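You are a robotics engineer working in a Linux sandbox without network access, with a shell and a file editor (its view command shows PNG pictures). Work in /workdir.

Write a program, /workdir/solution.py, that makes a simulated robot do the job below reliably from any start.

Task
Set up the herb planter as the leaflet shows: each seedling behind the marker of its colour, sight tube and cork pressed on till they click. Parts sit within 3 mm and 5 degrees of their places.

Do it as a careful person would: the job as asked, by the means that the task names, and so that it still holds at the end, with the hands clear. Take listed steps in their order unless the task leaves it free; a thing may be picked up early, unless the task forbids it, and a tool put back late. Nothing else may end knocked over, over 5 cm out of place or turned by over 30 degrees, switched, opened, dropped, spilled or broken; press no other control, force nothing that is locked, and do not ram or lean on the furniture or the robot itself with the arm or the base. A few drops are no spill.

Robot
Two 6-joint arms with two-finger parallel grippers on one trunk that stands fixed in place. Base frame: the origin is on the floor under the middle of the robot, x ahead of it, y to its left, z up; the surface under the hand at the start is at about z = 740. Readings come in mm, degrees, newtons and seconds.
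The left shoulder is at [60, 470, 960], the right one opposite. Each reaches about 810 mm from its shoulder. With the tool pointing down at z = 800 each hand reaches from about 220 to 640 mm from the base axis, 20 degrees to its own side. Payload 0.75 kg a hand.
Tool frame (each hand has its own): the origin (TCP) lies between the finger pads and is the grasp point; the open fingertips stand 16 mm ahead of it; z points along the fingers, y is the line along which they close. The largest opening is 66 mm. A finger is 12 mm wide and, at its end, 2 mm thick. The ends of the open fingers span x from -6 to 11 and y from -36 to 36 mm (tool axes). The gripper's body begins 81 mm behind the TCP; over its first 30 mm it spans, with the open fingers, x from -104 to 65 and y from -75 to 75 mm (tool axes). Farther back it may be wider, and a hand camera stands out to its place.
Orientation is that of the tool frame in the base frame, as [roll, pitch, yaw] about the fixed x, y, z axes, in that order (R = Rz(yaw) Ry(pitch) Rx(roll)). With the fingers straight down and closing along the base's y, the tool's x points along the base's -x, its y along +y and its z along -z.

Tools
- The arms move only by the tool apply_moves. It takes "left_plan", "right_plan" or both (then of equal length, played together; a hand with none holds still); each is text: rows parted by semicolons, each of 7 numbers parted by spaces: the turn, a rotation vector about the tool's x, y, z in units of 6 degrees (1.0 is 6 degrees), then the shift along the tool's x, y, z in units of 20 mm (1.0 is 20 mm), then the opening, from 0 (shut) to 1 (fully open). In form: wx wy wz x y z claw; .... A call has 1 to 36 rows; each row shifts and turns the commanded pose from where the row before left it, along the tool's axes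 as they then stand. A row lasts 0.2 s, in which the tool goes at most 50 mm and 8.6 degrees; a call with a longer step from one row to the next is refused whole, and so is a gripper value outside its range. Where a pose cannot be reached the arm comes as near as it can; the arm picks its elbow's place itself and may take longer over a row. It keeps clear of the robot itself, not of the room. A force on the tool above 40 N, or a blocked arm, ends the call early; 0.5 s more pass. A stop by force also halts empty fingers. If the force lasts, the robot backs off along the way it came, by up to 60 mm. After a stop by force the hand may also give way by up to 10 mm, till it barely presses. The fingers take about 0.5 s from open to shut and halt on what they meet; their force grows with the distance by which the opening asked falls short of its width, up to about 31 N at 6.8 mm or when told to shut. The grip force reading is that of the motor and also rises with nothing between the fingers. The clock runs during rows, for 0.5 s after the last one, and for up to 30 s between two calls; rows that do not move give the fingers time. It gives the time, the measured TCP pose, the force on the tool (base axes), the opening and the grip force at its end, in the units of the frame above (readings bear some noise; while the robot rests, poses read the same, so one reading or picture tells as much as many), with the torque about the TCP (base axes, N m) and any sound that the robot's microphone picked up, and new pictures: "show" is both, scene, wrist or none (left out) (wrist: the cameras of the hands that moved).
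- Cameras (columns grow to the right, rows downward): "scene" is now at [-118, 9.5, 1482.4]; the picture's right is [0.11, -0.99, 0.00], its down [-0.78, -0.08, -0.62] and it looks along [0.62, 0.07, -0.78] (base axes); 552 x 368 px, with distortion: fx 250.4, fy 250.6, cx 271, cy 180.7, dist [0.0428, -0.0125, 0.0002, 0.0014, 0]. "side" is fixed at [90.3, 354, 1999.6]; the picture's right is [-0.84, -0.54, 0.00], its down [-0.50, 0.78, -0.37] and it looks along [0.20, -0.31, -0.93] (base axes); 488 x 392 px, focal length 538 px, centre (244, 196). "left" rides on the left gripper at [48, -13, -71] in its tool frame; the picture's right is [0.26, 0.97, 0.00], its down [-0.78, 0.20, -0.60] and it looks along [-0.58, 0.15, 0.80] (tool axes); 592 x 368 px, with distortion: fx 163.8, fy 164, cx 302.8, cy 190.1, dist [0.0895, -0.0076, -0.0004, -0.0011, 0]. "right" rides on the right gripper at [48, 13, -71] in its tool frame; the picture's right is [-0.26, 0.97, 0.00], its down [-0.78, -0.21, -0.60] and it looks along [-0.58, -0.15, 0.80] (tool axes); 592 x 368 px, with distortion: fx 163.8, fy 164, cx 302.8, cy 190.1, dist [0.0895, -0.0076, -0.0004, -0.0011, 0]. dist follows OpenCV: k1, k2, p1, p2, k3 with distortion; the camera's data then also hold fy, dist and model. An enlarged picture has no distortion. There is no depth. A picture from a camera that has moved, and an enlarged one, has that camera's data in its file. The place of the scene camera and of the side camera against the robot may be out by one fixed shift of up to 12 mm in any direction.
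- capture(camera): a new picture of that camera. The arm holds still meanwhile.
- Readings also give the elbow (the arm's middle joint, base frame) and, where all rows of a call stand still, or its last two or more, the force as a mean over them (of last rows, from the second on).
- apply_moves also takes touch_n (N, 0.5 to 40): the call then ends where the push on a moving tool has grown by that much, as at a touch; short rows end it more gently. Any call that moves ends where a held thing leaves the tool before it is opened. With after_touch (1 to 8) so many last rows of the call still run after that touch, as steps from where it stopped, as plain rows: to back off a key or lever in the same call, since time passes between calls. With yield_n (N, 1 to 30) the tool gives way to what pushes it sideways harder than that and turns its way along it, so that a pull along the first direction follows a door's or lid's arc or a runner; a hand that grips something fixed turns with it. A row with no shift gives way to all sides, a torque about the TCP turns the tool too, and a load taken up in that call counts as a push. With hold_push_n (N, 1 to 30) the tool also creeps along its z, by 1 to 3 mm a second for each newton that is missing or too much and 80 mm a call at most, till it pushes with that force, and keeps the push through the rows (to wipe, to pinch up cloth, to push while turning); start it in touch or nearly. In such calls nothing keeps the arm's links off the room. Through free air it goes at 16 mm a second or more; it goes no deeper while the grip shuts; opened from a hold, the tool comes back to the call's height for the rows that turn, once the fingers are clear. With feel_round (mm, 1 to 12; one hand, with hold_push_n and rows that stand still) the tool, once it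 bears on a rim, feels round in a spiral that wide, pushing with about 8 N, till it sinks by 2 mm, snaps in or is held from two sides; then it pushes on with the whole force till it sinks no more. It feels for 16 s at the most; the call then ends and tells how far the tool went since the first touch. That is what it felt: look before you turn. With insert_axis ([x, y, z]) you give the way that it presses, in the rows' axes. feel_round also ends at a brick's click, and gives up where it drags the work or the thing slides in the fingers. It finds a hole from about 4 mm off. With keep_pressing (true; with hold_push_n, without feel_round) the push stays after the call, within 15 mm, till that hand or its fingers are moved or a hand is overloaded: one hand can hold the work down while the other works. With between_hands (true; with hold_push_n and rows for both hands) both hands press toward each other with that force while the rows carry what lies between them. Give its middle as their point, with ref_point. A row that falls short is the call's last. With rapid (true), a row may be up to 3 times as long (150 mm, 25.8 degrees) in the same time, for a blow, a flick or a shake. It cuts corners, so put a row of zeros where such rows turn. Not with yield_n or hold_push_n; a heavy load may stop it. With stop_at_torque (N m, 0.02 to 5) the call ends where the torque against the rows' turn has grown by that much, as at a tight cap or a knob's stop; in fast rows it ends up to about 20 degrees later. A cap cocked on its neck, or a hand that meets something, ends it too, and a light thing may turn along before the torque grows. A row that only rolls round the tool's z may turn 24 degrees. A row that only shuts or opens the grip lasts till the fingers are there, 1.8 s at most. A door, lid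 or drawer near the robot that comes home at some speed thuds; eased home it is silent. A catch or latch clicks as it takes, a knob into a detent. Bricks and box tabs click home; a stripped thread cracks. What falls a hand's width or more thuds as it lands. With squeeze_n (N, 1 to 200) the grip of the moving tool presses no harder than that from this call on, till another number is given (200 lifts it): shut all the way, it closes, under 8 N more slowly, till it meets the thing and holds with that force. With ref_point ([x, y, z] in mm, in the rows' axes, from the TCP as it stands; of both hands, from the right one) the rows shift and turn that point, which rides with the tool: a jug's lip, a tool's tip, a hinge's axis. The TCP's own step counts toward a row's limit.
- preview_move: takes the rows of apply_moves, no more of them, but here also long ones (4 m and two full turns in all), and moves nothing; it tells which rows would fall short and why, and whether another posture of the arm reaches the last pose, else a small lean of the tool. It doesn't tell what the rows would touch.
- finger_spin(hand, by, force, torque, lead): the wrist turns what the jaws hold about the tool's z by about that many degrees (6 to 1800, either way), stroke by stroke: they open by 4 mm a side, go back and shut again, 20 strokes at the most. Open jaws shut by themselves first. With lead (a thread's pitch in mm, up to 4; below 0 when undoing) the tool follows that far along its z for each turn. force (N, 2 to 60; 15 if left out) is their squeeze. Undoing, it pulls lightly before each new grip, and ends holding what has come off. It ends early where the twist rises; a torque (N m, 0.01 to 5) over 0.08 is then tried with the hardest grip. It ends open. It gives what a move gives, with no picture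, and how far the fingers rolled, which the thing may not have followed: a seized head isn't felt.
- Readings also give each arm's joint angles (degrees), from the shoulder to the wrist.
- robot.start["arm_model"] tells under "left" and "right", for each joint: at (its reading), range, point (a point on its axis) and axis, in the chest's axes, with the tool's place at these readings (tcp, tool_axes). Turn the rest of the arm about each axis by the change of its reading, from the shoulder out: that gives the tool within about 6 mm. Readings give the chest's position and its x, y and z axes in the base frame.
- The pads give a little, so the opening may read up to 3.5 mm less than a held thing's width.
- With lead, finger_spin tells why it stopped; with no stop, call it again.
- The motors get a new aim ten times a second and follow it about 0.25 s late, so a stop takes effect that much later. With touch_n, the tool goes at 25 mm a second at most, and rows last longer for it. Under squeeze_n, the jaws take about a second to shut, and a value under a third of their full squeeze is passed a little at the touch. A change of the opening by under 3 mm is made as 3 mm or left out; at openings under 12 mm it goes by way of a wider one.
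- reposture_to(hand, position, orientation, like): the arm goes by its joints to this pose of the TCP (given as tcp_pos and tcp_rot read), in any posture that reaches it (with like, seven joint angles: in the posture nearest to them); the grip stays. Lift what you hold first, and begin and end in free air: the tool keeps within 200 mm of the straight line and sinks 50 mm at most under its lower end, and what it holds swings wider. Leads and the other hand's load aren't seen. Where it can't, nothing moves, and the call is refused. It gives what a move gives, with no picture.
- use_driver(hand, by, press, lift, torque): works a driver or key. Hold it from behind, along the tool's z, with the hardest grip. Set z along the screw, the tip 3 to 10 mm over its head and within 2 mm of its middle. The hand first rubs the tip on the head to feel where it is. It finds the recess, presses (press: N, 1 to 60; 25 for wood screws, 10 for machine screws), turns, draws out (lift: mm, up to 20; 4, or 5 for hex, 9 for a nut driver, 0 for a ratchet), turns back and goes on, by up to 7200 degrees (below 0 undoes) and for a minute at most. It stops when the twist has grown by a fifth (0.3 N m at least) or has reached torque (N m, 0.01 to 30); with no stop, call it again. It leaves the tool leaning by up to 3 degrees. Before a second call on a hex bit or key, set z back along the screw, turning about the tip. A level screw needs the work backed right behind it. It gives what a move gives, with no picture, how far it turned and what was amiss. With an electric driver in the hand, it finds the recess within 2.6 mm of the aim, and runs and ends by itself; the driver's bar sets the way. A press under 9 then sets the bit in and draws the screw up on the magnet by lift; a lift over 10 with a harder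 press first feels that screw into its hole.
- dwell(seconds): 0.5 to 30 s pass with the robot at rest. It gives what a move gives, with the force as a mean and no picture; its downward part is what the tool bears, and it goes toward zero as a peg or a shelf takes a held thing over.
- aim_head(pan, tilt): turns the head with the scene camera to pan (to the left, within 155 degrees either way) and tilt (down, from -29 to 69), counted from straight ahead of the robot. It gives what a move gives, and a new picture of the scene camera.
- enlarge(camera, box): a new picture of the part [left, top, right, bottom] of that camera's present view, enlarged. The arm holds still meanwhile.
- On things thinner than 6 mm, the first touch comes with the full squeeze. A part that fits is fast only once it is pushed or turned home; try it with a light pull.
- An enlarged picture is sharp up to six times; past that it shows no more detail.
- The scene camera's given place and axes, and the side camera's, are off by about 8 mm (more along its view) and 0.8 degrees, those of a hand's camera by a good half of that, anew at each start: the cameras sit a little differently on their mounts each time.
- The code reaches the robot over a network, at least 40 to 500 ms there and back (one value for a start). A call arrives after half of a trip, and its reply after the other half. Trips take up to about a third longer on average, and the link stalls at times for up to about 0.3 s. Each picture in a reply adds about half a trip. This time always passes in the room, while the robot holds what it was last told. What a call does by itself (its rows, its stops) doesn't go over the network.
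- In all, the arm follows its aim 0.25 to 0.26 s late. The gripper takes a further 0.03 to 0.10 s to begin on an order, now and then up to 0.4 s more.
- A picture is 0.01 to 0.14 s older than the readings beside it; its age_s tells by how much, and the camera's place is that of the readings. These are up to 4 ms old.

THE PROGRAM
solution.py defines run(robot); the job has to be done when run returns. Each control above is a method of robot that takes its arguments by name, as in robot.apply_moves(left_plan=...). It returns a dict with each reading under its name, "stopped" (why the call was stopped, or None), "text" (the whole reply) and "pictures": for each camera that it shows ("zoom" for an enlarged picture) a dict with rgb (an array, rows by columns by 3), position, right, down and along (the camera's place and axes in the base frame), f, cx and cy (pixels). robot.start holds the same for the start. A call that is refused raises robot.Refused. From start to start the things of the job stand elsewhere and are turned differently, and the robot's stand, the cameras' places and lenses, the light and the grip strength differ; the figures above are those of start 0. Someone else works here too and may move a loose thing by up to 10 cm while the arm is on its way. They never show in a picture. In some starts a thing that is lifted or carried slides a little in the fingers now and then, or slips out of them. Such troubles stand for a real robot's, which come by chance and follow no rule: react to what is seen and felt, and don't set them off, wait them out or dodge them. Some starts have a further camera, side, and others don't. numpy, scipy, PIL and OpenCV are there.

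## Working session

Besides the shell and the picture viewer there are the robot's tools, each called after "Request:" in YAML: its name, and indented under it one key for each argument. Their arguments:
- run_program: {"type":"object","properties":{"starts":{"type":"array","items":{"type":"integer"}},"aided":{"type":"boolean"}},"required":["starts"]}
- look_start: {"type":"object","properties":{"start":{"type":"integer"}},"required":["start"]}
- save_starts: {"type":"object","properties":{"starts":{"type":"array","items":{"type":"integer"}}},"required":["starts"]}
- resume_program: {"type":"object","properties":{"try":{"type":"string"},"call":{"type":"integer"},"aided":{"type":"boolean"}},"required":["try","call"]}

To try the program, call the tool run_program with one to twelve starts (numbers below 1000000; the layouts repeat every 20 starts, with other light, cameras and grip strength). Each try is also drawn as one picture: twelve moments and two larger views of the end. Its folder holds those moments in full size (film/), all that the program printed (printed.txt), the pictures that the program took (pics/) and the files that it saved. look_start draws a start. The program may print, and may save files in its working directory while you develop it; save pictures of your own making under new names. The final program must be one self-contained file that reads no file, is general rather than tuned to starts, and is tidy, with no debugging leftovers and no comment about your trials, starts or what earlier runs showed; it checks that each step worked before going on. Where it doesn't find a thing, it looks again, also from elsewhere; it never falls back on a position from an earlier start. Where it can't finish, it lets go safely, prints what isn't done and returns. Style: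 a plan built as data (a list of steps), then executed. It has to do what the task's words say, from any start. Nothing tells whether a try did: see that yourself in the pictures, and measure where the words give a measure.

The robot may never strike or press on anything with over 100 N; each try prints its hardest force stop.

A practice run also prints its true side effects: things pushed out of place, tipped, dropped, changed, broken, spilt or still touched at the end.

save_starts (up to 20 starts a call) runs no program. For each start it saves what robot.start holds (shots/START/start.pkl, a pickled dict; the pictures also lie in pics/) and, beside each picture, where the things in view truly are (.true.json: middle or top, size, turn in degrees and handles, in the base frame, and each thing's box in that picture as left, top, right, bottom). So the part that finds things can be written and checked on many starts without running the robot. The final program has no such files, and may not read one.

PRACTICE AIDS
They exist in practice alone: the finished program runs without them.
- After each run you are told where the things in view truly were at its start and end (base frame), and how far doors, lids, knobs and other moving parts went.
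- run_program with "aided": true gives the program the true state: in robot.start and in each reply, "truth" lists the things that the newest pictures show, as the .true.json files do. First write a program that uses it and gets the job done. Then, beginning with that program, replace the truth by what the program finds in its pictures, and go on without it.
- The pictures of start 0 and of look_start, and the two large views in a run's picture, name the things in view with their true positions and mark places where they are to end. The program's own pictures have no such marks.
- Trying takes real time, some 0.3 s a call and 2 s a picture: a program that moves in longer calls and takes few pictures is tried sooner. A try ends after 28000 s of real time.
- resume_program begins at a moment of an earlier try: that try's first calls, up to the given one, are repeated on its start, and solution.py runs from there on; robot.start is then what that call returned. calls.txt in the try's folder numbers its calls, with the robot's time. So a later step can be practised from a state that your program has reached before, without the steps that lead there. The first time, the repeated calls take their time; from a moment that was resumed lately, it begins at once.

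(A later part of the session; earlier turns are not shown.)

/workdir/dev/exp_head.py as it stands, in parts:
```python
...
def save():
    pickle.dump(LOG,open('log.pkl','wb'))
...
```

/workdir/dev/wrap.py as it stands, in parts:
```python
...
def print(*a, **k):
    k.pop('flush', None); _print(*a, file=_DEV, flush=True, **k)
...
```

Request:
run_program:
  starts: [300,301,302,303,304,305,306,307,308,309,310,311]

```text
start 300: the program ran to its end; ended at 1045 s after 589 calls; force stops 0; side effects: none; picture: runs/038_start300/film.png
truly, at the start (base frame, mm): level float middle [390.0, 195.0, 785.0], turned -90.0 degrees; bamboo deck middle [394.0, -5.0, 763.0], turned -90.0 degrees; slotted plant pot middle [305.0, 190.0, 771.0], turned -90.0 degrees; basil seedling middle [305.0, -123.0, 790.0], turned -90.0 degrees; basil marker middle [530.0, -210.0, 779.0], turned -90.0 degrees; slotted plant pot middle [305.0, 107.0, 771.0], turned -90.0 degrees; chives seedling middle [305.0, -193.0, 797.0], turned -90.0 degrees; chives marker middle [390.0, -210.0, 779.0], turned -90.0 degrees; slotted plant pot middle [305.0, 24.0, 771.0], turned -90.0 degrees; parsley seedling middle [305.0, -53.0, 787.0], turned -90.0 degrees; parsley marker middle [460.0, -210.0, 779.0], turned -90.0 degrees; clear sight tube middle [535.0, 195.0, 774.0], turned -90.0 degrees; cork stopper middle [465.0, 197.0, 765.0], turned -90.0 degrees; blue planter trough middle [503.0, -5.0, 777.0], turned -90.0 degrees; potting board middle [430.0, -5.0, 754.0], turned -90.0 degrees; knurled gland nut middle [333.0, -325.0, 747.0], turned -90.0 degrees
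truly, at the end (base frame, mm): level float middle [510.0, 118.0, 792.0], turned -90.0 degrees; bamboo deck middle [510.0, -4.0, 807.0], turned -90.0 degrees; slotted plant pot middle [510.0, 65.0, 805.0], turned -134.0 degrees; basil seedling middle [510.0, 65.0, 828.0], turned -86.0 degrees; basil marker middle [465.0, 65.0, 807.0], turned -90.0 degrees; slotted plant pot middle [510.0, -4.0, 805.0], turned -105.0 degrees; chives seedling middle [509.0, -3.0, 835.0], turned -35.0 degrees; chives marker middle [466.0, -5.0, 807.0], turned -89.0 degrees; slotted plant pot middle [511.0, -74.0, 805.0], turned -100.0 degrees; parsley seedling middle [511.0, -75.0, 825.0], turned -115.0 degrees; parsley marker middle [466.0, -75.0, 807.0], turned -90.0 degrees; clear sight tube middle [510.0, 119.0, 835.0], turned -90.0 degrees; cork stopper middle [511.0, -127.0, 813.0], turned -156.0 degrees; knurled gland nut middle [333.0, -325.0, 747.0], turned -90.0 degrees; green index cap middle [312.0, -502.0, 747.0], turned -90.0 degrees; knurled gland nut middle [402.0, -325.0, 747.0], turned -90.0 degrees
The planter is set up.

start 301: the program ran to its end; ended at 1021 s after 607 calls; force stops 0; side effects: none; picture: runs/038_start301/film.png
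truly, at the start (base frame, mm): level float middle [390.0, 195.0, 785.0], turned -90.0 degrees; bamboo deck middle [394.0, -5.0, 763.0], turned -90.0 degrees; slotted plant pot middle [305.0, 190.0, 771.0], turned -90.0 degrees; basil seedling middle [305.0, -123.0, 790.0], turned -90.0 degrees; basil marker middle [530.0, -210.0, 779.0], turned -90.0 degrees; slotted plant pot middle [305.0, 107.0, 771.0], turned -90.0 degrees; chives seedling middle [305.0, -193.0, 797.0], turned -90.0 degrees; chives marker middle [390.0, -210.0, 779.0], turned -90.0 degrees; slotted plant pot middle [305.0, 24.0, 771.0], turned -90.0 degrees; parsley seedling middle [305.0, -53.0, 787.0], turned -90.0 degrees; parsley marker middle [460.0, -210.0, 779.0], turned -90.0 degrees; clear sight tube middle [535.0, 195.0, 774.0], turned -90.0 degrees; cork stopper middle [465.0, 197.0, 765.0], turned -90.0 degrees; knurled gland nut middle [402.0, -325.0, 747.0], turned -90.0 degrees; knurled gland nut middle [333.0, -325.0, 747.0], turned -90.0 degrees; potting board middle [430.0, -5.0, 754.0], turned -90.0 degrees
truly, at the end (base frame, mm): level float middle [509.0, 118.0, 792.0], turned -99.0 degrees; bamboo deck middle [509.0, -5.0, 807.0], turned -90.0 degrees; slotted plant pot middle [510.0, 65.0, 805.0], turned -110.0 degrees; basil seedling middle [510.0, 64.0, 828.0], turned -86.0 degrees; basil marker middle [465.0, 65.0, 807.0], turned -90.0 degrees; slotted plant pot middle [510.0, -5.0, 805.0], turned -105.0 degrees; chives seedling middle [510.0, -5.0, 835.0], turned -35.0 degrees; chives marker middle [465.0, -6.0, 807.0], turned -89.0 degrees; slotted plant pot middle [510.0, -74.0, 805.0], turned -100.0 degrees; parsley seedling middle [510.0, -74.0, 825.0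], turned -104.0 degrees; parsley marker middle [466.0, -76.0, 807.0], turned -90.0 degrees; clear sight tube middle [509.0, 118.0, 835.0], turned -98.0 degrees; cork stopper middle [510.0, -128.0, 813.0], turned -157.0 degrees; knurled gland nut middle [333.0, -325.0, 747.0], turned -90.0 degrees; green index cap middle [312.0, -502.0, 747.0], turned -90.0 degrees; knurled gland nut middle [402.0, -325.0, 747.0], turned -90.0 degrees
The planter is set up.

start 302: the program ran to its end; ended at 1449 s after 714 calls; force stops 0; side effects: none; picture: runs/038_start302/film.png
truly, at the start (base frame, mm): level float middle [390.0, 195.0, 785.0], turned -90.0 degrees; bamboo deck middle [394.0, -5.0, 763.0], turned -90.0 degrees; slotted plant pot middle [305.0, 190.0, 771.0], turned -90.0 degrees; basil seedling middle [305.0, -123.0, 790.0], turned -90.0 degrees; basil marker middle [530.0, -210.0, 779.0], turned -90.0 degrees; slotted plant pot middle [305.0, 107.0, 771.0], turned -90.0 degrees; chives seedling middle [305.0, -193.0, 797.0], turned -90.0 degrees; chives marker middle [390.0, -210.0, 779.0], turned -90.0 degrees; slotted plant pot middle [305.0, 24.0, 771.0], turned -90.0 degrees; parsley seedling middle [305.0, -53.0, 787.0], turned -90.0 degrees; parsley marker middle [460.0, -210.0, 779.0], turned -90.0 degrees; clear sight tube middle [535.0, 195.0, 774.0], turned -90.0 degrees; cork stopper middle [465.0, 197.0, 765.0], turned -90.0 degrees; potting board middle [430.0, -5.0, 754.0], turned -90.0 degrees; knurled gland nut middle [333.0, -325.0, 747.0], turned -90.0 degrees; blue planter trough middle [503.0, -5.0, 777.0], turned -90.0 degrees
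truly, at the end (base frame, mm): level float middle [511.0, 118.0, 792.0], turned -110.0 degrees; bamboo deck middle [511.0, -6.0, 807.0], turned -90.0 degrees; slotted plant pot middle [511.0, 63.0, 805.0], turned -130.0 degrees; basil seedling middle [511.0, 62.0, 828.0], turned -85.0 degrees; basil marker middle [466.0, 64.0, 807.0], turned -90.0 degrees; slotted plant pot middle [511.0, -6.0, 805.0], turned -110.0 degrees; chives seedling middle [512.0, -7.0, 835.0], turned -36.0 degrees; chives marker middle [466.0, -5.0, 807.0], turned -90.0 degrees; slotted plant pot middle [511.0, -76.0, 805.0], turned -101.0 degrees; parsley seedling middle [511.0, -76.0, 825.0], turned -106.0 degrees; parsley marker middle [466.0, -76.0, 807.0], turned -90.0 degrees; clear sight tube middle [510.0, 117.0, 835.0], turned -90.0 degrees; cork stopper middle [511.0, -129.0, 813.0], turned -156.0 degrees; knurled gland nut middle [333.0, -325.0, 747.0], turned -90.0 degrees; green index cap middle [312.0, -502.0, 747.0], turned -90.0 degrees; knurled gland nut middle [402.0, -325.0, 747.0], turned -90.0 degrees
Trouble: the basil marker has slipped out of the right hand
Trouble: no hand can get at the basil marker
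The planter is set up.

start 303: the program ran to its end; ended at 955 s after 599 calls; force stops 0; side effects: none; picture: runs/038_start303/film.png
truly, at the start (base frame, mm): level float middle [390.0, 145.0, 785.0], turned -90.0 degrees; bamboo deck middle [394.0, -55.0, 763.0], turned -90.0 degrees; slotted plant pot middle [305.0, 140.0, 771.0], turned -90.0 degrees; basil seedling middle [305.0, -173.0, 790.0], turned -90.0 degrees; basil marker middle [530.0, -260.0, 779.0], turned -90.0 degrees; slotted plant pot middle [305.0, 57.0, 771.0], turned -90.0 degrees; chives seedling middle [305.0, -243.0, 797.0], turned -90.0 degrees; chives marker middle [390.0, -260.0, 779.0], turned -90.0 degrees; slotted plant pot middle [305.0, -26.0, 771.0], turned -90.0 degrees; parsley seedling middle [305.0, -103.0, 787.0], turned -90.0 degrees; parsley marker middle [460.0, -260.0, 779.0], turned -90.0 degrees; clear sight tube middle [535.0, 145.0, 774.0], turned -90.0 degrees; cork stopper middle [465.0, 147.0, 765.0], turned -90.0 degrees; potting board middle [430.0, -55.0, 754.0], turned -90.0 degrees; blue planter trough middle [503.0, -55.0, 777.0], turned -90.0 degrees; knurled gland nut middle [402.0, -375.0, 747.0], turned -90.0 degrees
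truly, at the end (base frame, mm): level float middle [510.0, 67.0, 792.0], turned -90.0 degrees; bamboo deck middle [510.0, -55.0, 807.0], turned -90.0 degrees; slotted plant pot middle [510.0, 14.0, 805.0], turned -110.0 degrees; basil seedling middle [510.0, 14.0, 828.0], turned -95.0 degrees; basil marker middle [466.0, 15.0, 807.0], turned -89.0 degrees; slotted plant pot middle [511.0, -55.0, 805.0], turned -110.0 degrees; chives seedling middle [511.0, -55.0, 835.0], turned -48.0 degrees; chives marker middle [466.0, -55.0, 807.0], turned -90.0 degrees; slotted plant pot middle [511.0, -125.0, 805.0], turned -80.0 degrees; parsley seedling middle [511.0, -124.0, 825.0], turned -105.0 degrees; parsley marker middle [465.0, -126.0, 807.0], turned -90.0 degrees; clear sight tube middle [509.0, 68.0, 835.0], turned -90.0 degrees; cork stopper middle [511.0, -178.0, 813.0], turned -170.0 degrees; knurled gland nut middle [333.0, -375.0, 747.0], turned -90.0 degrees; knurled gland nut middle [402.0, -375.0, 747.0], turned -90.0 degrees; green index cap middle [312.0, -552.0, 747.0], turned -90.0 degrees
Trouble: the right camera does not show the kit where it was
The planter is set up.

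start 304: the program ran to its end; ended at 1212 s after 651 calls; force stops 0; side effects: none; picture: runs/038_start304/film.png
truly, at the start (base frame, mm): level float middle [390.0, 195.0, 785.0], turned -90.0 degrees; bamboo deck middle [394.0, -5.0, 763.0], turned -90.0 degrees; slotted plant pot middle [305.0, 190.0, 771.0], turned -90.0 degrees; basil seedling middle [305.0, -123.0, 790.0], turned -90.0 degrees; basil marker middle [530.0, -210.0, 779.0], turned -90.0 degrees; slotted plant pot middle [305.0, 107.0, 771.0], turned -90.0 degrees; chives seedling middle [305.0, -193.0, 797.0], turned -90.0 degrees; chives marker middle [390.0, -210.0, 779.0], turned -90.0 degrees; slotted plant pot middle [305.0, 24.0, 771.0], turned -90.0 degrees; parsley seedling middle [305.0, -53.0, 787.0], turned -90.0 degrees; parsley marker middle [460.0, -210.0, 779.0], turned -90.0 degrees; clear sight tube middle [535.0, 195.0, 774.0], turned -90.0 degrees; cork stopper middle [465.0, 197.0, 765.0], turned -90.0 degrees; blue planter trough middle [503.0, -5.0, 777.0], turned -90.0 degrees; potting board middle [430.0, -5.0, 754.0], turned -90.0 degrees; breakfast tray middle [438.0, 394.0, 756.0], turned -90.0 degrees
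truly, at the end (base frame, mm): level float middle [510.0, 118.0, 792.0], turned -91.0 degrees; bamboo deck middle [511.0, -6.0, 807.0], turned -90.0 degrees; slotted plant pot middle [512.0, 64.0, 805.0], turned -119.0 degrees; basil seedling middle [512.0, 64.0, 828.0], turned -85.0 degrees; basil marker middle [466.0, 64.0, 807.0], turned 90.0 degrees; slotted plant pot middle [511.0, -5.0, 805.0], turned -112.0 degrees; chives seedling middle [511.0, -4.0, 835.0], turned -18.0 degrees; chives marker middle [466.0, -5.0, 807.0], turned -89.0 degrees; slotted plant pot middle [512.0, -75.0, 805.0], turned -91.0 degrees; parsley seedling middle [511.0, -75.0, 825.0], turned -112.0 degrees; parsley marker middle [466.0, -75.0, 807.0], turned -90.0 degrees; clear sight tube middle [511.0, 117.0, 835.0], turned -90.0 degrees; cork stopper middle [511.0, -129.0, 813.0], turned -174.0 degrees; knurled gland nut middle [333.0, -325.0, 747.0], turned -90.0 degrees; green index cap middle [312.0, -502.0, 747.0], turned -90.0 degrees; knurled gland nut middle [402.0, -325.0, 747.0], turned -90.0 degrees
Trouble: the basil marker has slipped out of the right hand
The planter is set up.

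start 305: the program ran to its end; ended at 912 s after 582 calls; force stops 0; side effects: none; picture: runs/038_start305/film.png
truly, at the start (base frame, mm): level float middle [390.0, 195.0, 785.0], turned -90.0 degrees; bamboo deck middle [394.0, -5.0, 763.0], turned -90.0 degrees; slotted plant pot middle [305.0, 190.0, 771.0], turned -90.0 degrees; basil seedling middle [305.0, -123.0, 790.0], turned -90.0 degrees; basil marker middle [530.0, -210.0, 779.0], turned -90.0 degrees; slotted plant pot middle [305.0, 107.0, 771.0], turned -90.0 degrees; chives seedling middle [305.0, -193.0, 797.0], turned -90.0 degrees; chives marker middle [390.0, -210.0, 779.0], turned -90.0 degrees; slotted plant pot middle [305.0, 24.0, 771.0], turned -90.0 degrees; parsley seedling middle [305.0, -53.0, 787.0], turned -90.0 degrees; parsley marker middle [460.0, -210.0, 779.0], turned -90.0 degrees; clear sight tube middle [535.0, 195.0, 774.0], turned -90.0 degrees; cork stopper middle [465.0, 197.0, 765.0], turned -90.0 degrees; potting board middle [430.0, -5.0, 754.0], turned -90.0 degrees; blue planter trough middle [503.0, -5.0, 777.0], turned -90.0 degrees; knurled gland nut middle [333.0, -325.0, 747.0], turned -90.0 degrees
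truly, at the end (base frame, mm): level float middle [510.0, 118.0, 792.0], turned -90.0 degrees; bamboo deck middle [510.0, -4.0, 807.0], turned -90.0 degrees; slotted plant pot middle [510.0, 65.0, 805.0], turned -131.0 degrees; basil seedling middle [510.0, 65.0, 828.0], turned -75.0 degrees; basil marker middle [466.0, 66.0, 807.0], turned -90.0 degrees; slotted plant pot middle [510.0, -3.0, 805.0], turned -91.0 degrees; chives seedling middle [511.0, -3.0, 835.0], turned -24.0 degrees; chives marker middle [466.0, -5.0, 807.0], turned -89.0 degrees; slotted plant pot middle [511.0, -74.0, 805.0], turned -100.0 degrees; parsley seedling middle [511.0, -74.0, 825.0], turned -115.0 degrees; parsley marker middle [466.0, -75.0, 807.0], turned -90.0 degrees; clear sight tube middle [510.0, 119.0, 835.0], turned -90.0 degrees; cork stopper middle [510.0, -127.0, 813.0], turned -156.0 degrees; knurled gland nut middle [333.0, -325.0, 747.0], turned -90.0 degrees; green index cap middle [312.0, -502.0, 747.0], turned -90.0 degrees; knurled gland nut middle [402.0, -325.0, 747.0], turned -90.0 degrees
The planter is set up.

start 306: the program ran to its end; ended at 1132 s after 699 calls; force stops 0; side effects: none; picture: runs/038_start306/film.png
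truly, at the start (base frame, mm): level float middle [490.0, 245.0, 785.0], turned -90.0 degrees; bamboo deck middle [494.0, 45.0, 763.0], turned -90.0 degrees; slotted plant pot middle [405.0, 240.0, 771.0], turned -90.0 degrees; basil seedling middle [405.0, -73.0, 790.0], turned -90.0 degrees; basil marker middle [630.0, -160.0, 779.0], turned -90.0 degrees; slotted plant pot middle [405.0, 157.0, 771.0], turned -90.0 degrees; chives seedling middle [405.0, -143.0, 797.0], turned -90.0 degrees; chives marker middle [490.0, -160.0, 779.0], turned -90.0 degrees; slotted plant pot middle [405.0, 74.0, 771.0], turned -90.0 degrees; parsley seedling middle [405.0, -3.0, 787.0], turned -90.0 degrees; parsley marker middle [560.0, -160.0, 779.0], turned -90.0 degrees; clear sight tube middle [635.0, 245.0, 774.0], turned -90.0 degrees; cork stopper middle [565.0, 247.0, 765.0], turned -90.0 degrees; knurled gland nut middle [433.0, -275.0, 747.0], turned -90.0 degrees; potting board middle [530.0, 45.0, 754.0], turned -90.0 degrees; knurled gland nut middle [502.0, -275.0, 747.0], turned -90.0 degrees
truly, at the end (base frame, mm): level float middle [609.0, 160.0, 792.0], turned -82.0 degrees; bamboo deck middle [616.0, 38.0, 807.0], turned -87.0 degrees; slotted plant pot middle [612.0, 108.0, 805.0], turned 160.0 degrees; basil seedling middle [612.0, 108.0, 828.0], turned -87.0 degrees; basil marker middle [569.0, 105.0, 807.0], turned -85.0 degrees; slotted plant pot middle [616.0, 38.0, 805.0], turned -18.0 degrees; chives seedling middle [616.0, 38.0, 835.0], turned -48.0 degrees; chives marker middle [573.0, 35.0, 807.0], turned -87.0 degrees; slotted plant pot middle [621.0, -32.0, 805.0], turned -42.0 degrees; parsley seedling middle [621.0, -31.0, 825.0],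 turned -44.0 degrees; parsley marker middle [577.0, -34.0, 807.0], turned -87.0 degrees; clear sight tube middle [609.0, 161.0, 835.0], turned -87.0 degrees; cork stopper middle [624.0, -84.0, 813.0], turned -162.0 degrees; green index cap middle [412.0, -452.0, 747.0], turned -90.0 degrees; red index cap middle [412.0, -512.0, 747.0], turned -90.0 degrees; knurled gland nut middle [433.0, -275.0, 747.0], turned -90.0 degrees
Trouble: the deck has slipped out of the left hand
Trouble: the pot has slipped out of the left hand
Trouble: the grip on the basil marker has missed
The planter is set up.

start 307: the program ran to its end; ended at 1074 s after 551 calls; force stops 0; side effects: none; picture: runs/038_start307/film.png
truly, at the start (base frame, mm): level float middle [390.0, 195.0, 785.0], turned -90.0 degrees; bamboo deck middle [394.0, -5.0, 763.0], turned -90.0 degrees; slotted plant pot middle [305.0, 190.0, 771.0], turned -90.0 degrees; basil seedling middle [305.0, -123.0, 790.0], turned -90.0 degrees; basil marker middle [530.0, -210.0, 779.0], turned -90.0 degrees; slotted plant pot middle [305.0, 107.0, 771.0], turned -90.0 degrees; chives seedling middle [305.0, -193.0, 797.0], turned -90.0 degrees; chives marker middle [390.0, -210.0, 779.0], turned -90.0 degrees; slotted plant pot middle [305.0, 24.0, 771.0], turned -90.0 degrees; parsley seedling middle [305.0, -53.0, 787.0], turned -90.0 degrees; parsley marker middle [460.0, -210.0, 779.0], turned -90.0 degrees; clear sight tube middle [535.0, 195.0, 774.0], turned -90.0 degrees; cork stopper middle [465.0, 197.0, 765.0], turned -90.0 degrees; potting board middle [430.0, -5.0, 754.0], turned -90.0 degrees; breakfast tray middle [438.0, 394.0, 756.0], turned -90.0 degrees; blue planter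 trough middle [503.0, -5.0, 777.0], turned -90.0 degrees
truly, at the end (base frame, mm): level float middle [511.0, 117.0, 792.0], turned -100.0 degrees; bamboo deck middle [511.0, -6.0, 807.0], turned -90.0 degrees; slotted plant pot middle [512.0, 64.0, 805.0], turned -109.0 degrees; basil seedling middle [512.0, 64.0, 828.0], turned -85.0 degrees; basil marker middle [466.0, 65.0, 807.0], turned -89.0 degrees; slotted plant pot middle [512.0, -6.0, 805.0], turned -109.0 degrees; chives seedling middle [512.0, -7.0, 835.0], turned -34.0 degrees; chives marker middle [466.0, -5.0, 807.0], turned -90.0 degrees; slotted plant pot middle [511.0, -75.0, 805.0], turned -99.0 degrees; parsley seedling middle [511.0, -76.0, 825.0], turned -104.0 degrees; parsley marker middle [467.0, -75.0, 807.0], turned -89.0 degrees; clear sight tube middle [511.0, 117.0, 835.0], turned -99.0 degrees; cork stopper middle [512.0, -129.0, 813.0], turned -179.0 degrees; green index cap middle [312.0, -502.0, 747.0], turned -90.0 degrees; knurled gland nut middle [333.0, -325.0, 747.0], turned -90.0 degrees; red index cap middle [312.0, -562.0, 747.0], turned -90.0 degrees
The planter is set up.

start 308: the program ran to its end; ended at 894 s after 567 calls; force stops 0; side effects: none; picture: runs/038_start308/film.png
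truly, at the start (base frame, mm): level float middle [440.0, 145.0, 785.0], turned -90.0 degrees; bamboo deck middle [444.0, -55.0, 763.0], turned -90.0 degrees; slotted plant pot middle [355.0, 140.0, 771.0], turned -90.0 degrees; basil seedling middle [355.0, -173.0, 790.0], turned -90.0 degrees; basil marker middle [580.0, -260.0, 779.0], turned -90.0 degrees; slotted plant pot middle [355.0, 57.0, 771.0], turned -90.0 degrees; chives seedling middle [355.0, -243.0, 797.0], turned -90.0 degrees; chives marker middle [440.0, -260.0, 779.0], turned -90.0 degrees; slotted plant pot middle [355.0, -26.0, 771.0], turned -90.0 degrees; parsley seedling middle [355.0, -103.0, 787.0], turned -90.0 degrees; parsley marker middle [510.0, -260.0, 779.0], turned -90.0 degrees; clear sight tube middle [585.0, 145.0, 774.0], turned -90.0 degrees; cork stopper middle [515.0, 147.0, 765.0], turned -90.0 degrees; potting board middle [480.0, -55.0, 754.0], turned -90.0 degrees; blue planter trough middle [553.0, -55.0, 777.0], turned -90.0 degrees; knurled gland nut middle [383.0, -375.0, 747.0], turned -90.0 degrees
truly, at the end (base frame, mm): level float middle [562.0, 68.0, 792.0], turned -41.0 degrees; bamboo deck middle [560.0, -54.0, 807.0], turned -90.0 degrees; slotted plant pot middle [560.0, 16.0, 805.0], turned -90.0 degrees; basil seedling middle [561.0, 16.0, 828.0], turned -35.0 degrees; basil marker middle [517.0, 16.0, 807.0], turned -90.0 degrees; slotted plant pot middle [560.0, -54.0, 805.0], turned -122.0 degrees; chives seedling middle [560.0, -55.0, 835.0], turned -175.0 degrees; chives marker middle [516.0, -55.0, 807.0], turned -90.0 degrees; slotted plant pot middle [561.0, -125.0, 805.0], turned -91.0 degrees; parsley seedling middle [561.0, -124.0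, 825.0], turned -106.0 degrees; parsley marker middle [516.0, -125.0, 807.0], turned -90.0 degrees; clear sight tube middle [561.0, 69.0, 835.0], turned -91.0 degrees; cork stopper middle [559.0, -177.0, 813.0], turned -165.0 degrees; knurled gland nut middle [383.0, -375.0, 747.0], turned -90.0 degrees; knurled gland nut middle [452.0, -375.0, 747.0], turned -90.0 degrees; green index cap middle [362.0, -552.0, 747.0], turned -90.0 degrees
The planter is set up.

start 309: the program ran to its end; ended at 1245 s after 639 calls; force stops 0; side effects: none; picture: runs/038_start309/film.png
truly, at the start (base frame, mm): level float middle [390.0, 145.0, 785.0], turned -90.0 degrees; bamboo deck middle [394.0, -55.0, 763.0], turned -90.0 degrees; slotted plant pot middle [305.0, 140.0, 771.0], turned -90.0 degrees; basil seedling middle [305.0, -173.0, 790.0], turned -90.0 degrees; basil marker middle [530.0, -260.0, 779.0], turned -90.0 degrees; slotted plant pot middle [305.0, 57.0, 771.0], turned -90.0 degrees; chives seedling middle [305.0, -243.0, 797.0], turned -90.0 degrees; chives marker middle [390.0, -260.0, 779.0], turned -90.0 degrees; slotted plant pot middle [305.0, -26.0, 771.0], turned -90.0 degrees; parsley seedling middle [305.0, -103.0, 787.0], turned -90.0 degrees; parsley marker middle [460.0, -260.0, 779.0], turned -90.0 degrees; clear sight tube middle [535.0, 145.0, 774.0], turned -90.0 degrees; cork stopper middle [465.0, 147.0, 765.0], turned -90.0 degrees; knurled gland nut middle [333.0, -375.0, 747.0], turned -90.0 degrees; knurled gland nut middle [402.0, -375.0, 747.0], turned -90.0 degrees; knurled gland nut middle [471.0, -375.0, 747.0], turned -90.0 degrees
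truly, at the end (base frame, mm): level float middle [511.0, 67.0, 792.0], turned -99.0 degrees; bamboo deck middle [511.0, -56.0, 807.0], turned -90.0 degrees; slotted plant pot middle [511.0, 13.0, 805.0], turned -118.0 degrees; basil seedling middle [510.0, 13.0, 828.0], turned -95.0 degrees; basil marker middle [466.0, 15.0, 807.0], turned -88.0 degrees; slotted plant pot middle [511.0, -56.0, 805.0], turned -108.0 degrees; chives seedling middle [512.0, -56.0, 835.0], turned -124.0 degrees; chives marker middle [467.0, -55.0, 807.0], turned -90.0 degrees; slotted plant pot middle [511.0, -126.0, 805.0], turned -100.0 degrees; parsley seedling middle [511.0, -126.0, 825.0], turned -106.0 degrees; parsley marker middle [466.0, -126.0, 807.0], turned -90.0 degrees; clear sight tube middle [511.0, 67.0, 835.0], turned -98.0 degrees; cork stopper middle [510.0, -179.0, 813.0], turned -174.0 degrees; knurled gland nut middle [333.0, -375.0, 747.0], turned -90.0 degrees; knurled gland nut middle [402.0, -375.0, 747.0], turned -90.0 degrees; green index cap middle [312.0, -552.0, 747.0], turned -90.0 degrees
Trouble: the right hand cannot reach that far
The planter is set up.

start 310: the program ran to its end; ended at 1074 s after 649 calls; force stops 0; side effects: none; picture: runs/038_start310/film.png
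truly, at the start (base frame, mm): level float middle [440.0, 245.0, 785.0], turned -90.0 degrees; bamboo deck middle [444.0, 45.0, 763.0], turned -90.0 degrees; slotted plant pot middle [355.0, 240.0, 771.0], turned -90.0 degrees; basil seedling middle [355.0, -73.0, 790.0], turned -90.0 degrees; basil marker middle [580.0, -160.0, 779.0], turned -90.0 degrees; slotted plant pot middle [355.0, 157.0, 771.0], turned -90.0 degrees; chives seedling middle [355.0, -143.0, 797.0], turned -90.0 degrees; chives marker middle [440.0, -160.0, 779.0], turned -90.0 degrees; slotted plant pot middle [355.0, 74.0, 771.0], turned -90.0 degrees; parsley seedling middle [355.0, -3.0, 787.0], turned -90.0 degrees; parsley marker middle [510.0, -160.0, 779.0], turned -90.0 degrees; clear sight tube middle [585.0, 245.0, 774.0], turned -90.0 degrees; cork stopper middle [515.0, 247.0, 765.0], turned -90.0 degrees; knurled gland nut middle [383.0, -275.0, 747.0], turned -90.0 degrees; potting board middle [480.0, 45.0, 754.0], turned -90.0 degrees; blue planter trough middle [553.0, 45.0, 777.0], turned -90.0 degrees
truly, at the end (base frame, mm): level float middle [559.0, 168.0, 792.0], turned -90.0 degrees; bamboo deck middle [558.0, 46.0, 807.0], turned -90.0 degrees; slotted plant pot middle [558.0, 115.0, 805.0], turned -136.0 degrees; basil seedling middle [558.0, 115.0, 828.0], turned -69.0 degrees; basil marker middle [514.0, 115.0, 807.0], turned -91.0 degrees; slotted plant pot middle [558.0, 46.0, 805.0], turned -44.0 degrees; chives seedling middle [558.0, 46.0, 835.0], turned -45.0 degrees; chives marker middle [515.0, 45.0, 807.0], turned -90.0 degrees; slotted plant pot middle [558.0, -25.0, 805.0], turned -50.0 degrees; parsley seedling middle [558.0, -25.0, 825.0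], turned -64.0 degrees; parsley marker middle [514.0, -24.0, 807.0], turned -89.0 degrees; clear sight tube middle [559.0, 169.0, 835.0], turned -99.0 degrees; cork stopper middle [557.0, -77.0, 813.0], turned -169.0 degrees; green index cap middle [362.0, -452.0, 747.0], turned -90.0 degrees; red index cap middle [362.0, -512.0, 747.0], turned -90.0 degrees; knurled gland nut middle [383.0, -275.0, 747.0], turned -90.0 degrees
The planter is set up.

start 311: the program ran to its end; ended at 1068 s after 681 calls; force stops 0; side effects: none; picture: runs/038_start311/film.png
truly, at the start (base frame, mm): level float middle [440.0, 195.0, 785.0], turned -90.0 degrees; bamboo deck middle [444.0, -5.0, 763.0], turned -90.0 degrees; slotted plant pot middle [355.0, 190.0, 771.0], turned -90.0 degrees; basil seedling middle [355.0, -123.0, 790.0], turned -90.0 degrees; basil marker middle [580.0, -210.0, 779.0], turned -90.0 degrees; slotted plant pot middle [355.0, 107.0, 771.0], turned -90.0 degrees; chives seedling middle [355.0, -193.0, 797.0], turned -90.0 degrees; chives marker middle [440.0, -210.0, 779.0], turned -90.0 degrees; slotted plant pot middle [355.0, 24.0, 771.0], turned -90.0 degrees; parsley seedling middle [355.0, -53.0, 787.0], turned -90.0 degrees; parsley marker middle [510.0, -210.0, 779.0], turned -90.0 degrees; clear sight tube middle [585.0, 195.0, 774.0], turned -90.0 degrees; cork stopper middle [515.0, 197.0, 765.0], turned -90.0 degrees; knurled gland nut middle [383.0, -325.0, 747.0], turned -90.0 degrees; knurled gland nut middle [452.0, -325.0, 747.0], turned -90.0 degrees; potting board middle [480.0, -5.0, 754.0], turned -90.0 degrees
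truly, at the end (base frame, mm): level float middle [560.0, 118.0, 792.0], turned -90.0 degrees; bamboo deck middle [560.0, -4.0, 807.0], turned -90.0 degrees; slotted plant pot middle [560.0, 66.0, 805.0], turned -59.0 degrees; basil seedling middle [561.0, 66.0, 828.0], turned -85.0 degrees; basil marker middle [515.0, 66.0, 807.0], turned -90.0 degrees; slotted plant pot middle [561.0, -4.0, 805.0], turned -122.0 degrees; chives seedling middle [561.0, -5.0, 835.0], turned -46.0 degrees; chives marker middle [515.0, -4.0, 807.0], turned -90.0 degrees; slotted plant pot middle [561.0, -74.0, 805.0], turned -50.0 degrees; parsley seedling middle [562.0, -74.0, 825.0], turned -65.0 degrees; parsley marker middle [516.0, -74.0, 807.0], turned -89.0 degrees; clear sight tube middle [560.0, 119.0, 835.0], turned -90.0 degrees; cork stopper middle [561.0, -127.0, 813.0], turned -176.0 degrees; knurled gland nut middle [383.0, -325.0, 747.0], turned -90.0 degrees; green index cap middle [362.0, -502.0, 747.0], turned -90.0 degrees; knurled gland nut middle [452.0, -325.0, 747.0], turned -90.0 degrees
Trouble: the deck seems to have been moved
Trouble: the left camera does not show the pot where it was
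The planter is set up.
```

View /workdir/runs/038_start304/film.png

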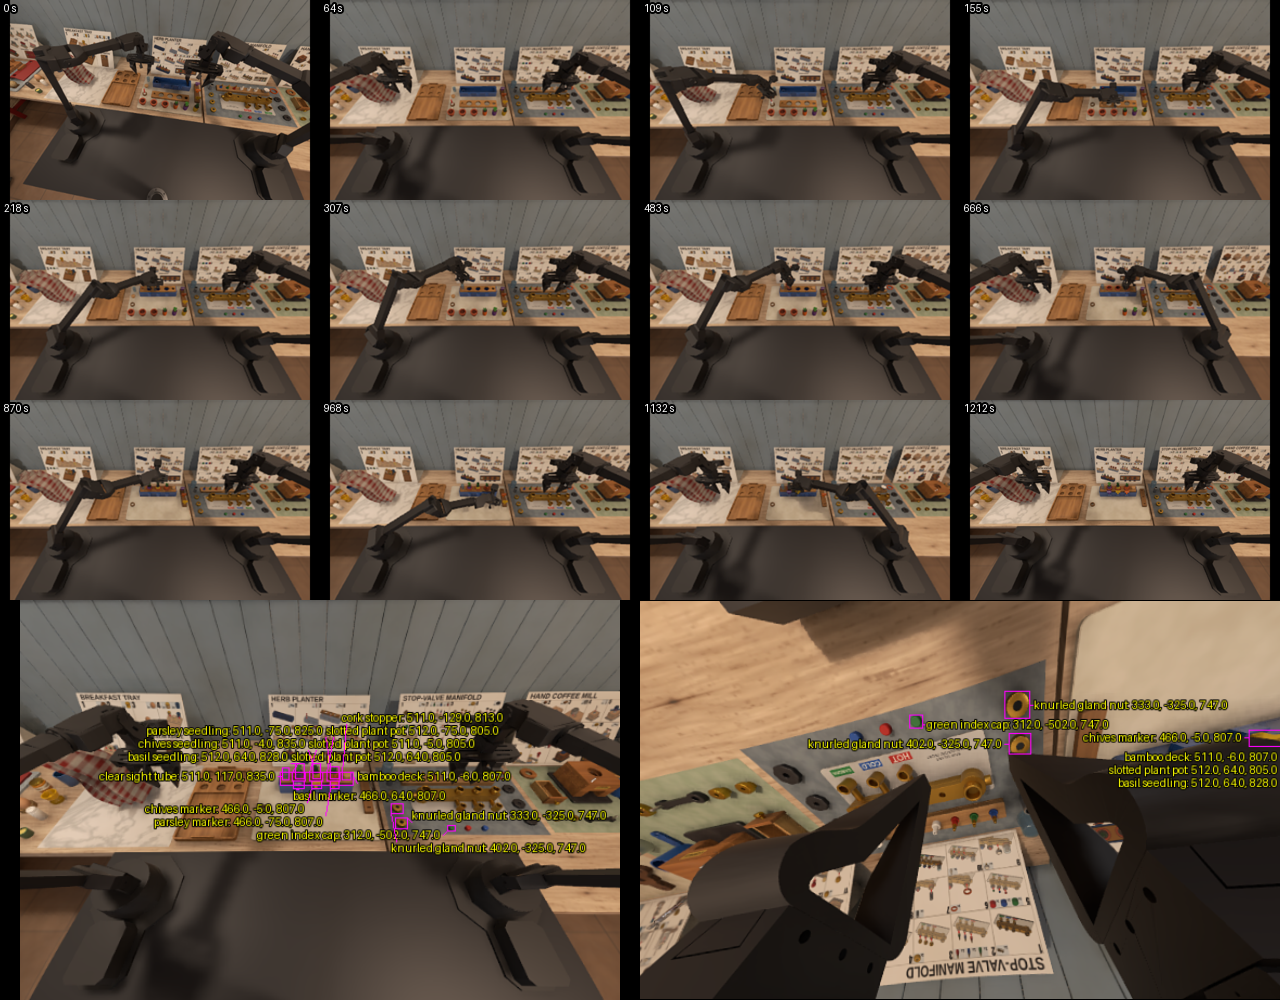

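View /workdir/runs/038_start306/film.png

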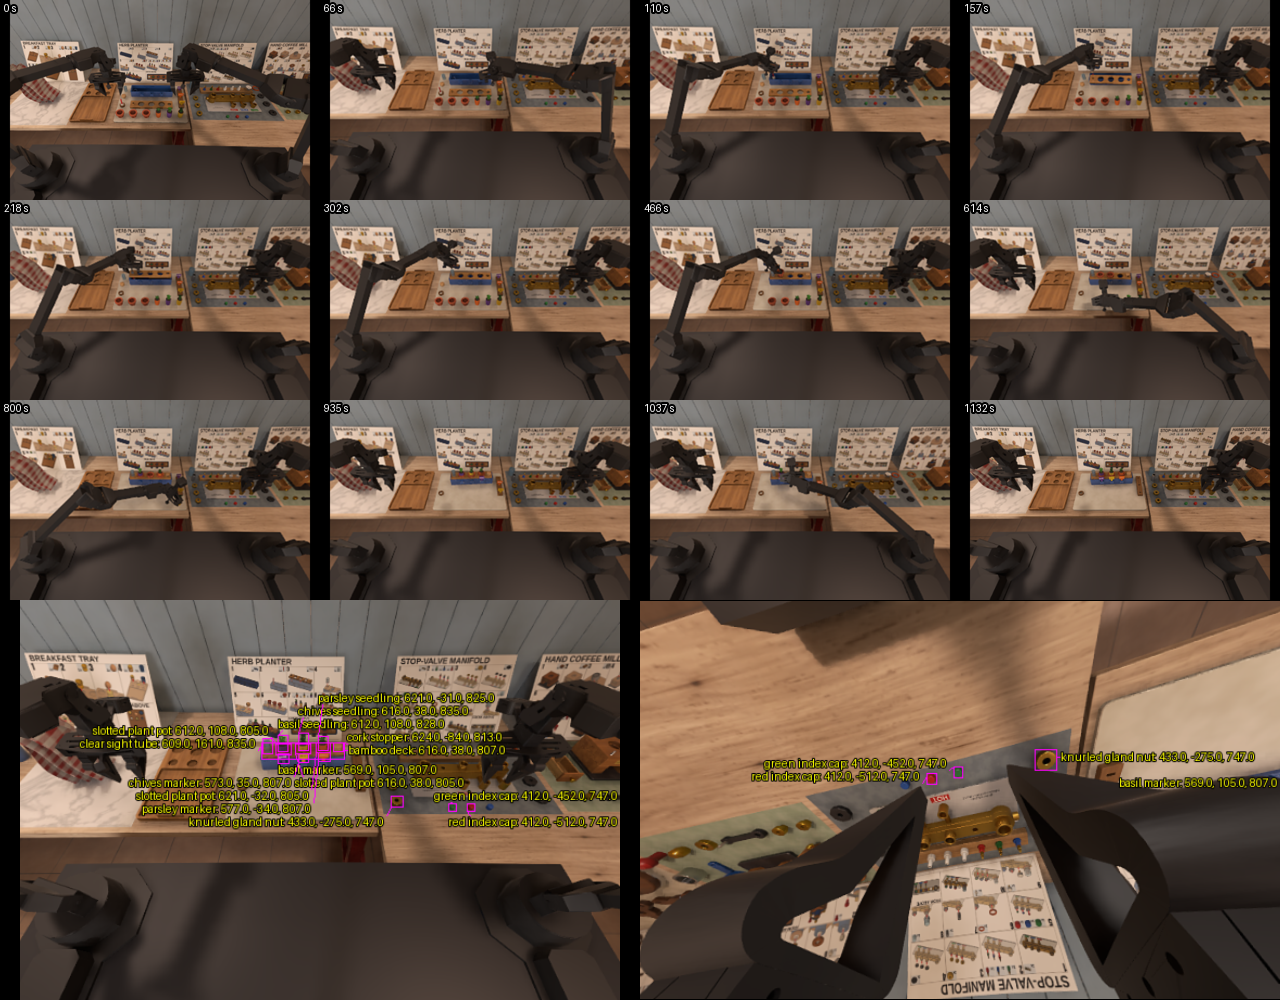

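```bash
cd /workdir; ls runs/038_start304 runs/038_start304/film; ls runs/038_start304/pics | wc -l; ls runs/038_start304/pics | tail -12; tail -5 runs/038_start304/calls.txt | cut -c1-300
```

```text
runs/038_start304:
calls.txt
film
film.png
pics
printed.txt
solution.py

runs/038_start304/film:
00_0s.png
01_64s.png
02_109s.png
03_155s.png
04_218s.png
05_307s.png
06_483s.png
07_666s.png
08_870s.png
09_968s.png
10_1132s.png
11_1212s.png
522
693_zoom.json
693_zoom.png
698_right.json
698_right.png
699_zoom.json
699_zoom.png
702_scene.json
702_scene.png
703_zoom.json
703_zoom.png
704_zoom.json
704_zoom.png
647 1205.5 s apply_moves
648 1209.9 s apply_moves
649 1210.3 s capture
650 1210.8 s enlarge
651 1211.3 s enlarge
```

```bash
cd /workdir && python3 -c "
from PIL import Image
import glob
ims=[]
for s in (304,305,302,306):
    f=sorted(glob.glob(f'runs/038_start{s}/pics/*_zoom.png'),key=lambda p:int(p.split('/')[-1].split('_')[0]))[-1]
    im=Image.open(f).convert('RGB'); print(f,im.size); ims.append(im.resize((im.width*800//im.width, im.height*800//im.width),Image.LANCZOS))
W=Image.new('RGB',(1600,ims[0].height*2))
for i,im in enumerate(ims): W.paste(im,(800*(i%2),ims[0].height*(i//2)))
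W.save('dev/o.png')"
```

```text
runs/038_start304/pics/704_zoom.png (552, 372)
runs/038_start305/pics/628_zoom.png (552, 372)
runs/038_start302/pics/769_zoom.png (552, 372)
runs/038_start306/pics/750_zoom.png (552, 372)
```

View /workdir/dev/o.png

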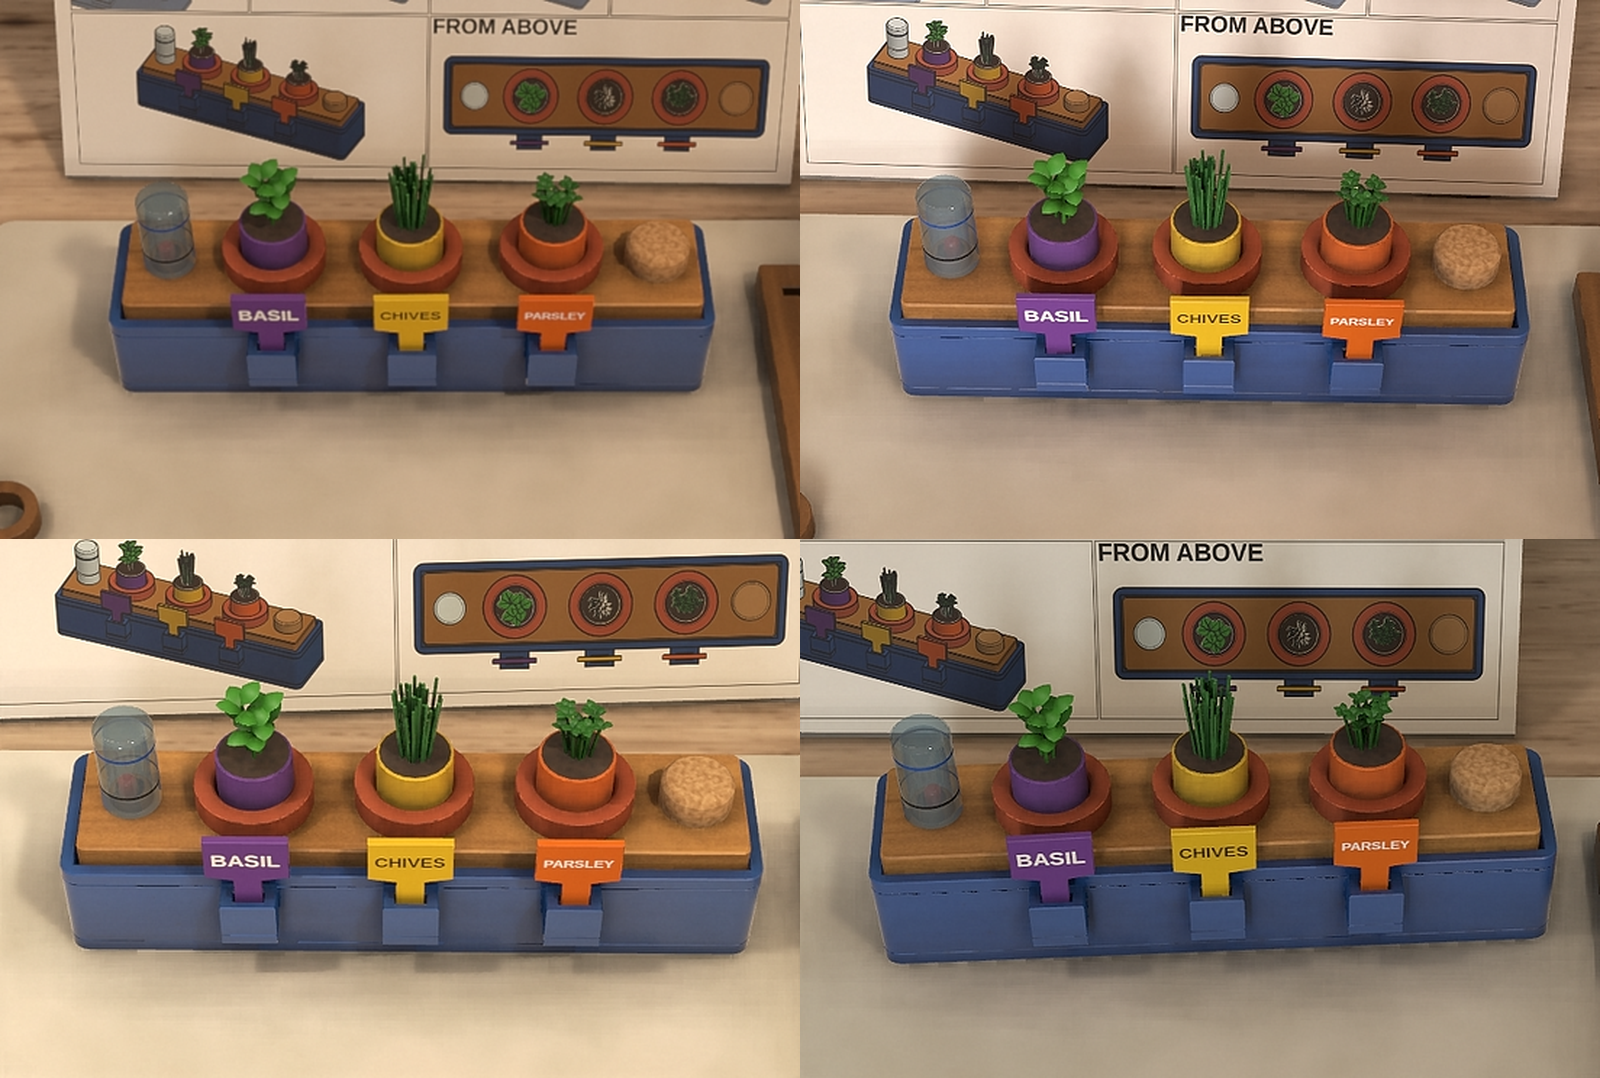

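```bash
cd /workdir && python3 -c "
from PIL import Image
a=Image.open('runs/038_start306/film.png').crop((230,700,390,820)).resize((800,600),Image.LANCZOS)
b=Image.open('runs/038_start304/film.png').crop((240,710,400,830)).resize((800,600),Image.LANCZOS)
W=Image.new('RGB',(1600,600));W.paste(a,(0,0));W.paste(b,(800,0));W.save('dev/o.png')"
for s in 306 302 309 303; do echo $s; cat runs/038_start$s/printed.txt; ls runs/038_start$s/pics | grep 'scene.png' | tr '\n' ' '; echo; done
```

```text
306
Trouble: the deck has slipped out of the left hand
Trouble: the pot has slipped out of the left hand
Trouble: the grip on the basil marker has missed
The planter is set up.
000_scene.png 004_scene.png 006_scene.png 095_scene.png 359_scene.png 616_scene.png 748_scene.png 
302
Trouble: the basil marker has slipped out of the right hand
Trouble: no hand can get at the basil marker
The planter is set up.
000_scene.png 004_scene.png 006_scene.png 548_scene.png 566_scene.png 767_scene.png 
309
Trouble: the right hand cannot reach that far
The planter is set up.
000_scene.png 004_scene.png 006_scene.png 257_scene.png 689_scene.png 
303
Trouble: the right camera does not show the kit where it was
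The planter is set up.
000_scene.png 004_scene.png 006_scene.png 200_scene.png 644_scene.png 
```

View /workdir/dev/o.png

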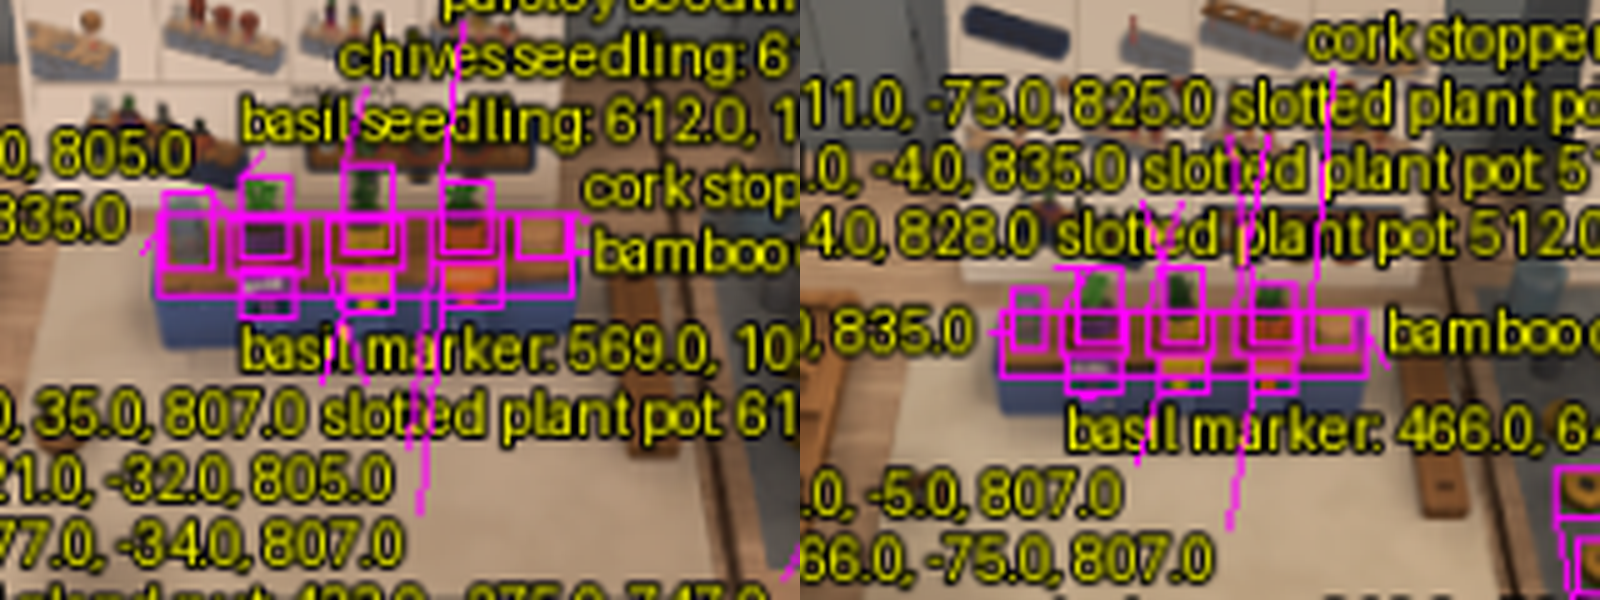

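```bash
cd /workdir && python3 -c "
from PIL import Image,ImageDraw
W=Image.new('RGB',(552*3,372*2))
for i,n in enumerate((7,96,360,617,749)):
    im=Image.open(f'runs/038_start306/pics/{n:03d}_zoom.png').convert('RGB'); ImageDraw.Draw(im).text((5,5),str(n),fill=(255,0,0)); W.paste(im,(552*(i%3),372*(i//3)))
W.save('dev/o.png')"
```

```text
(no output)
```

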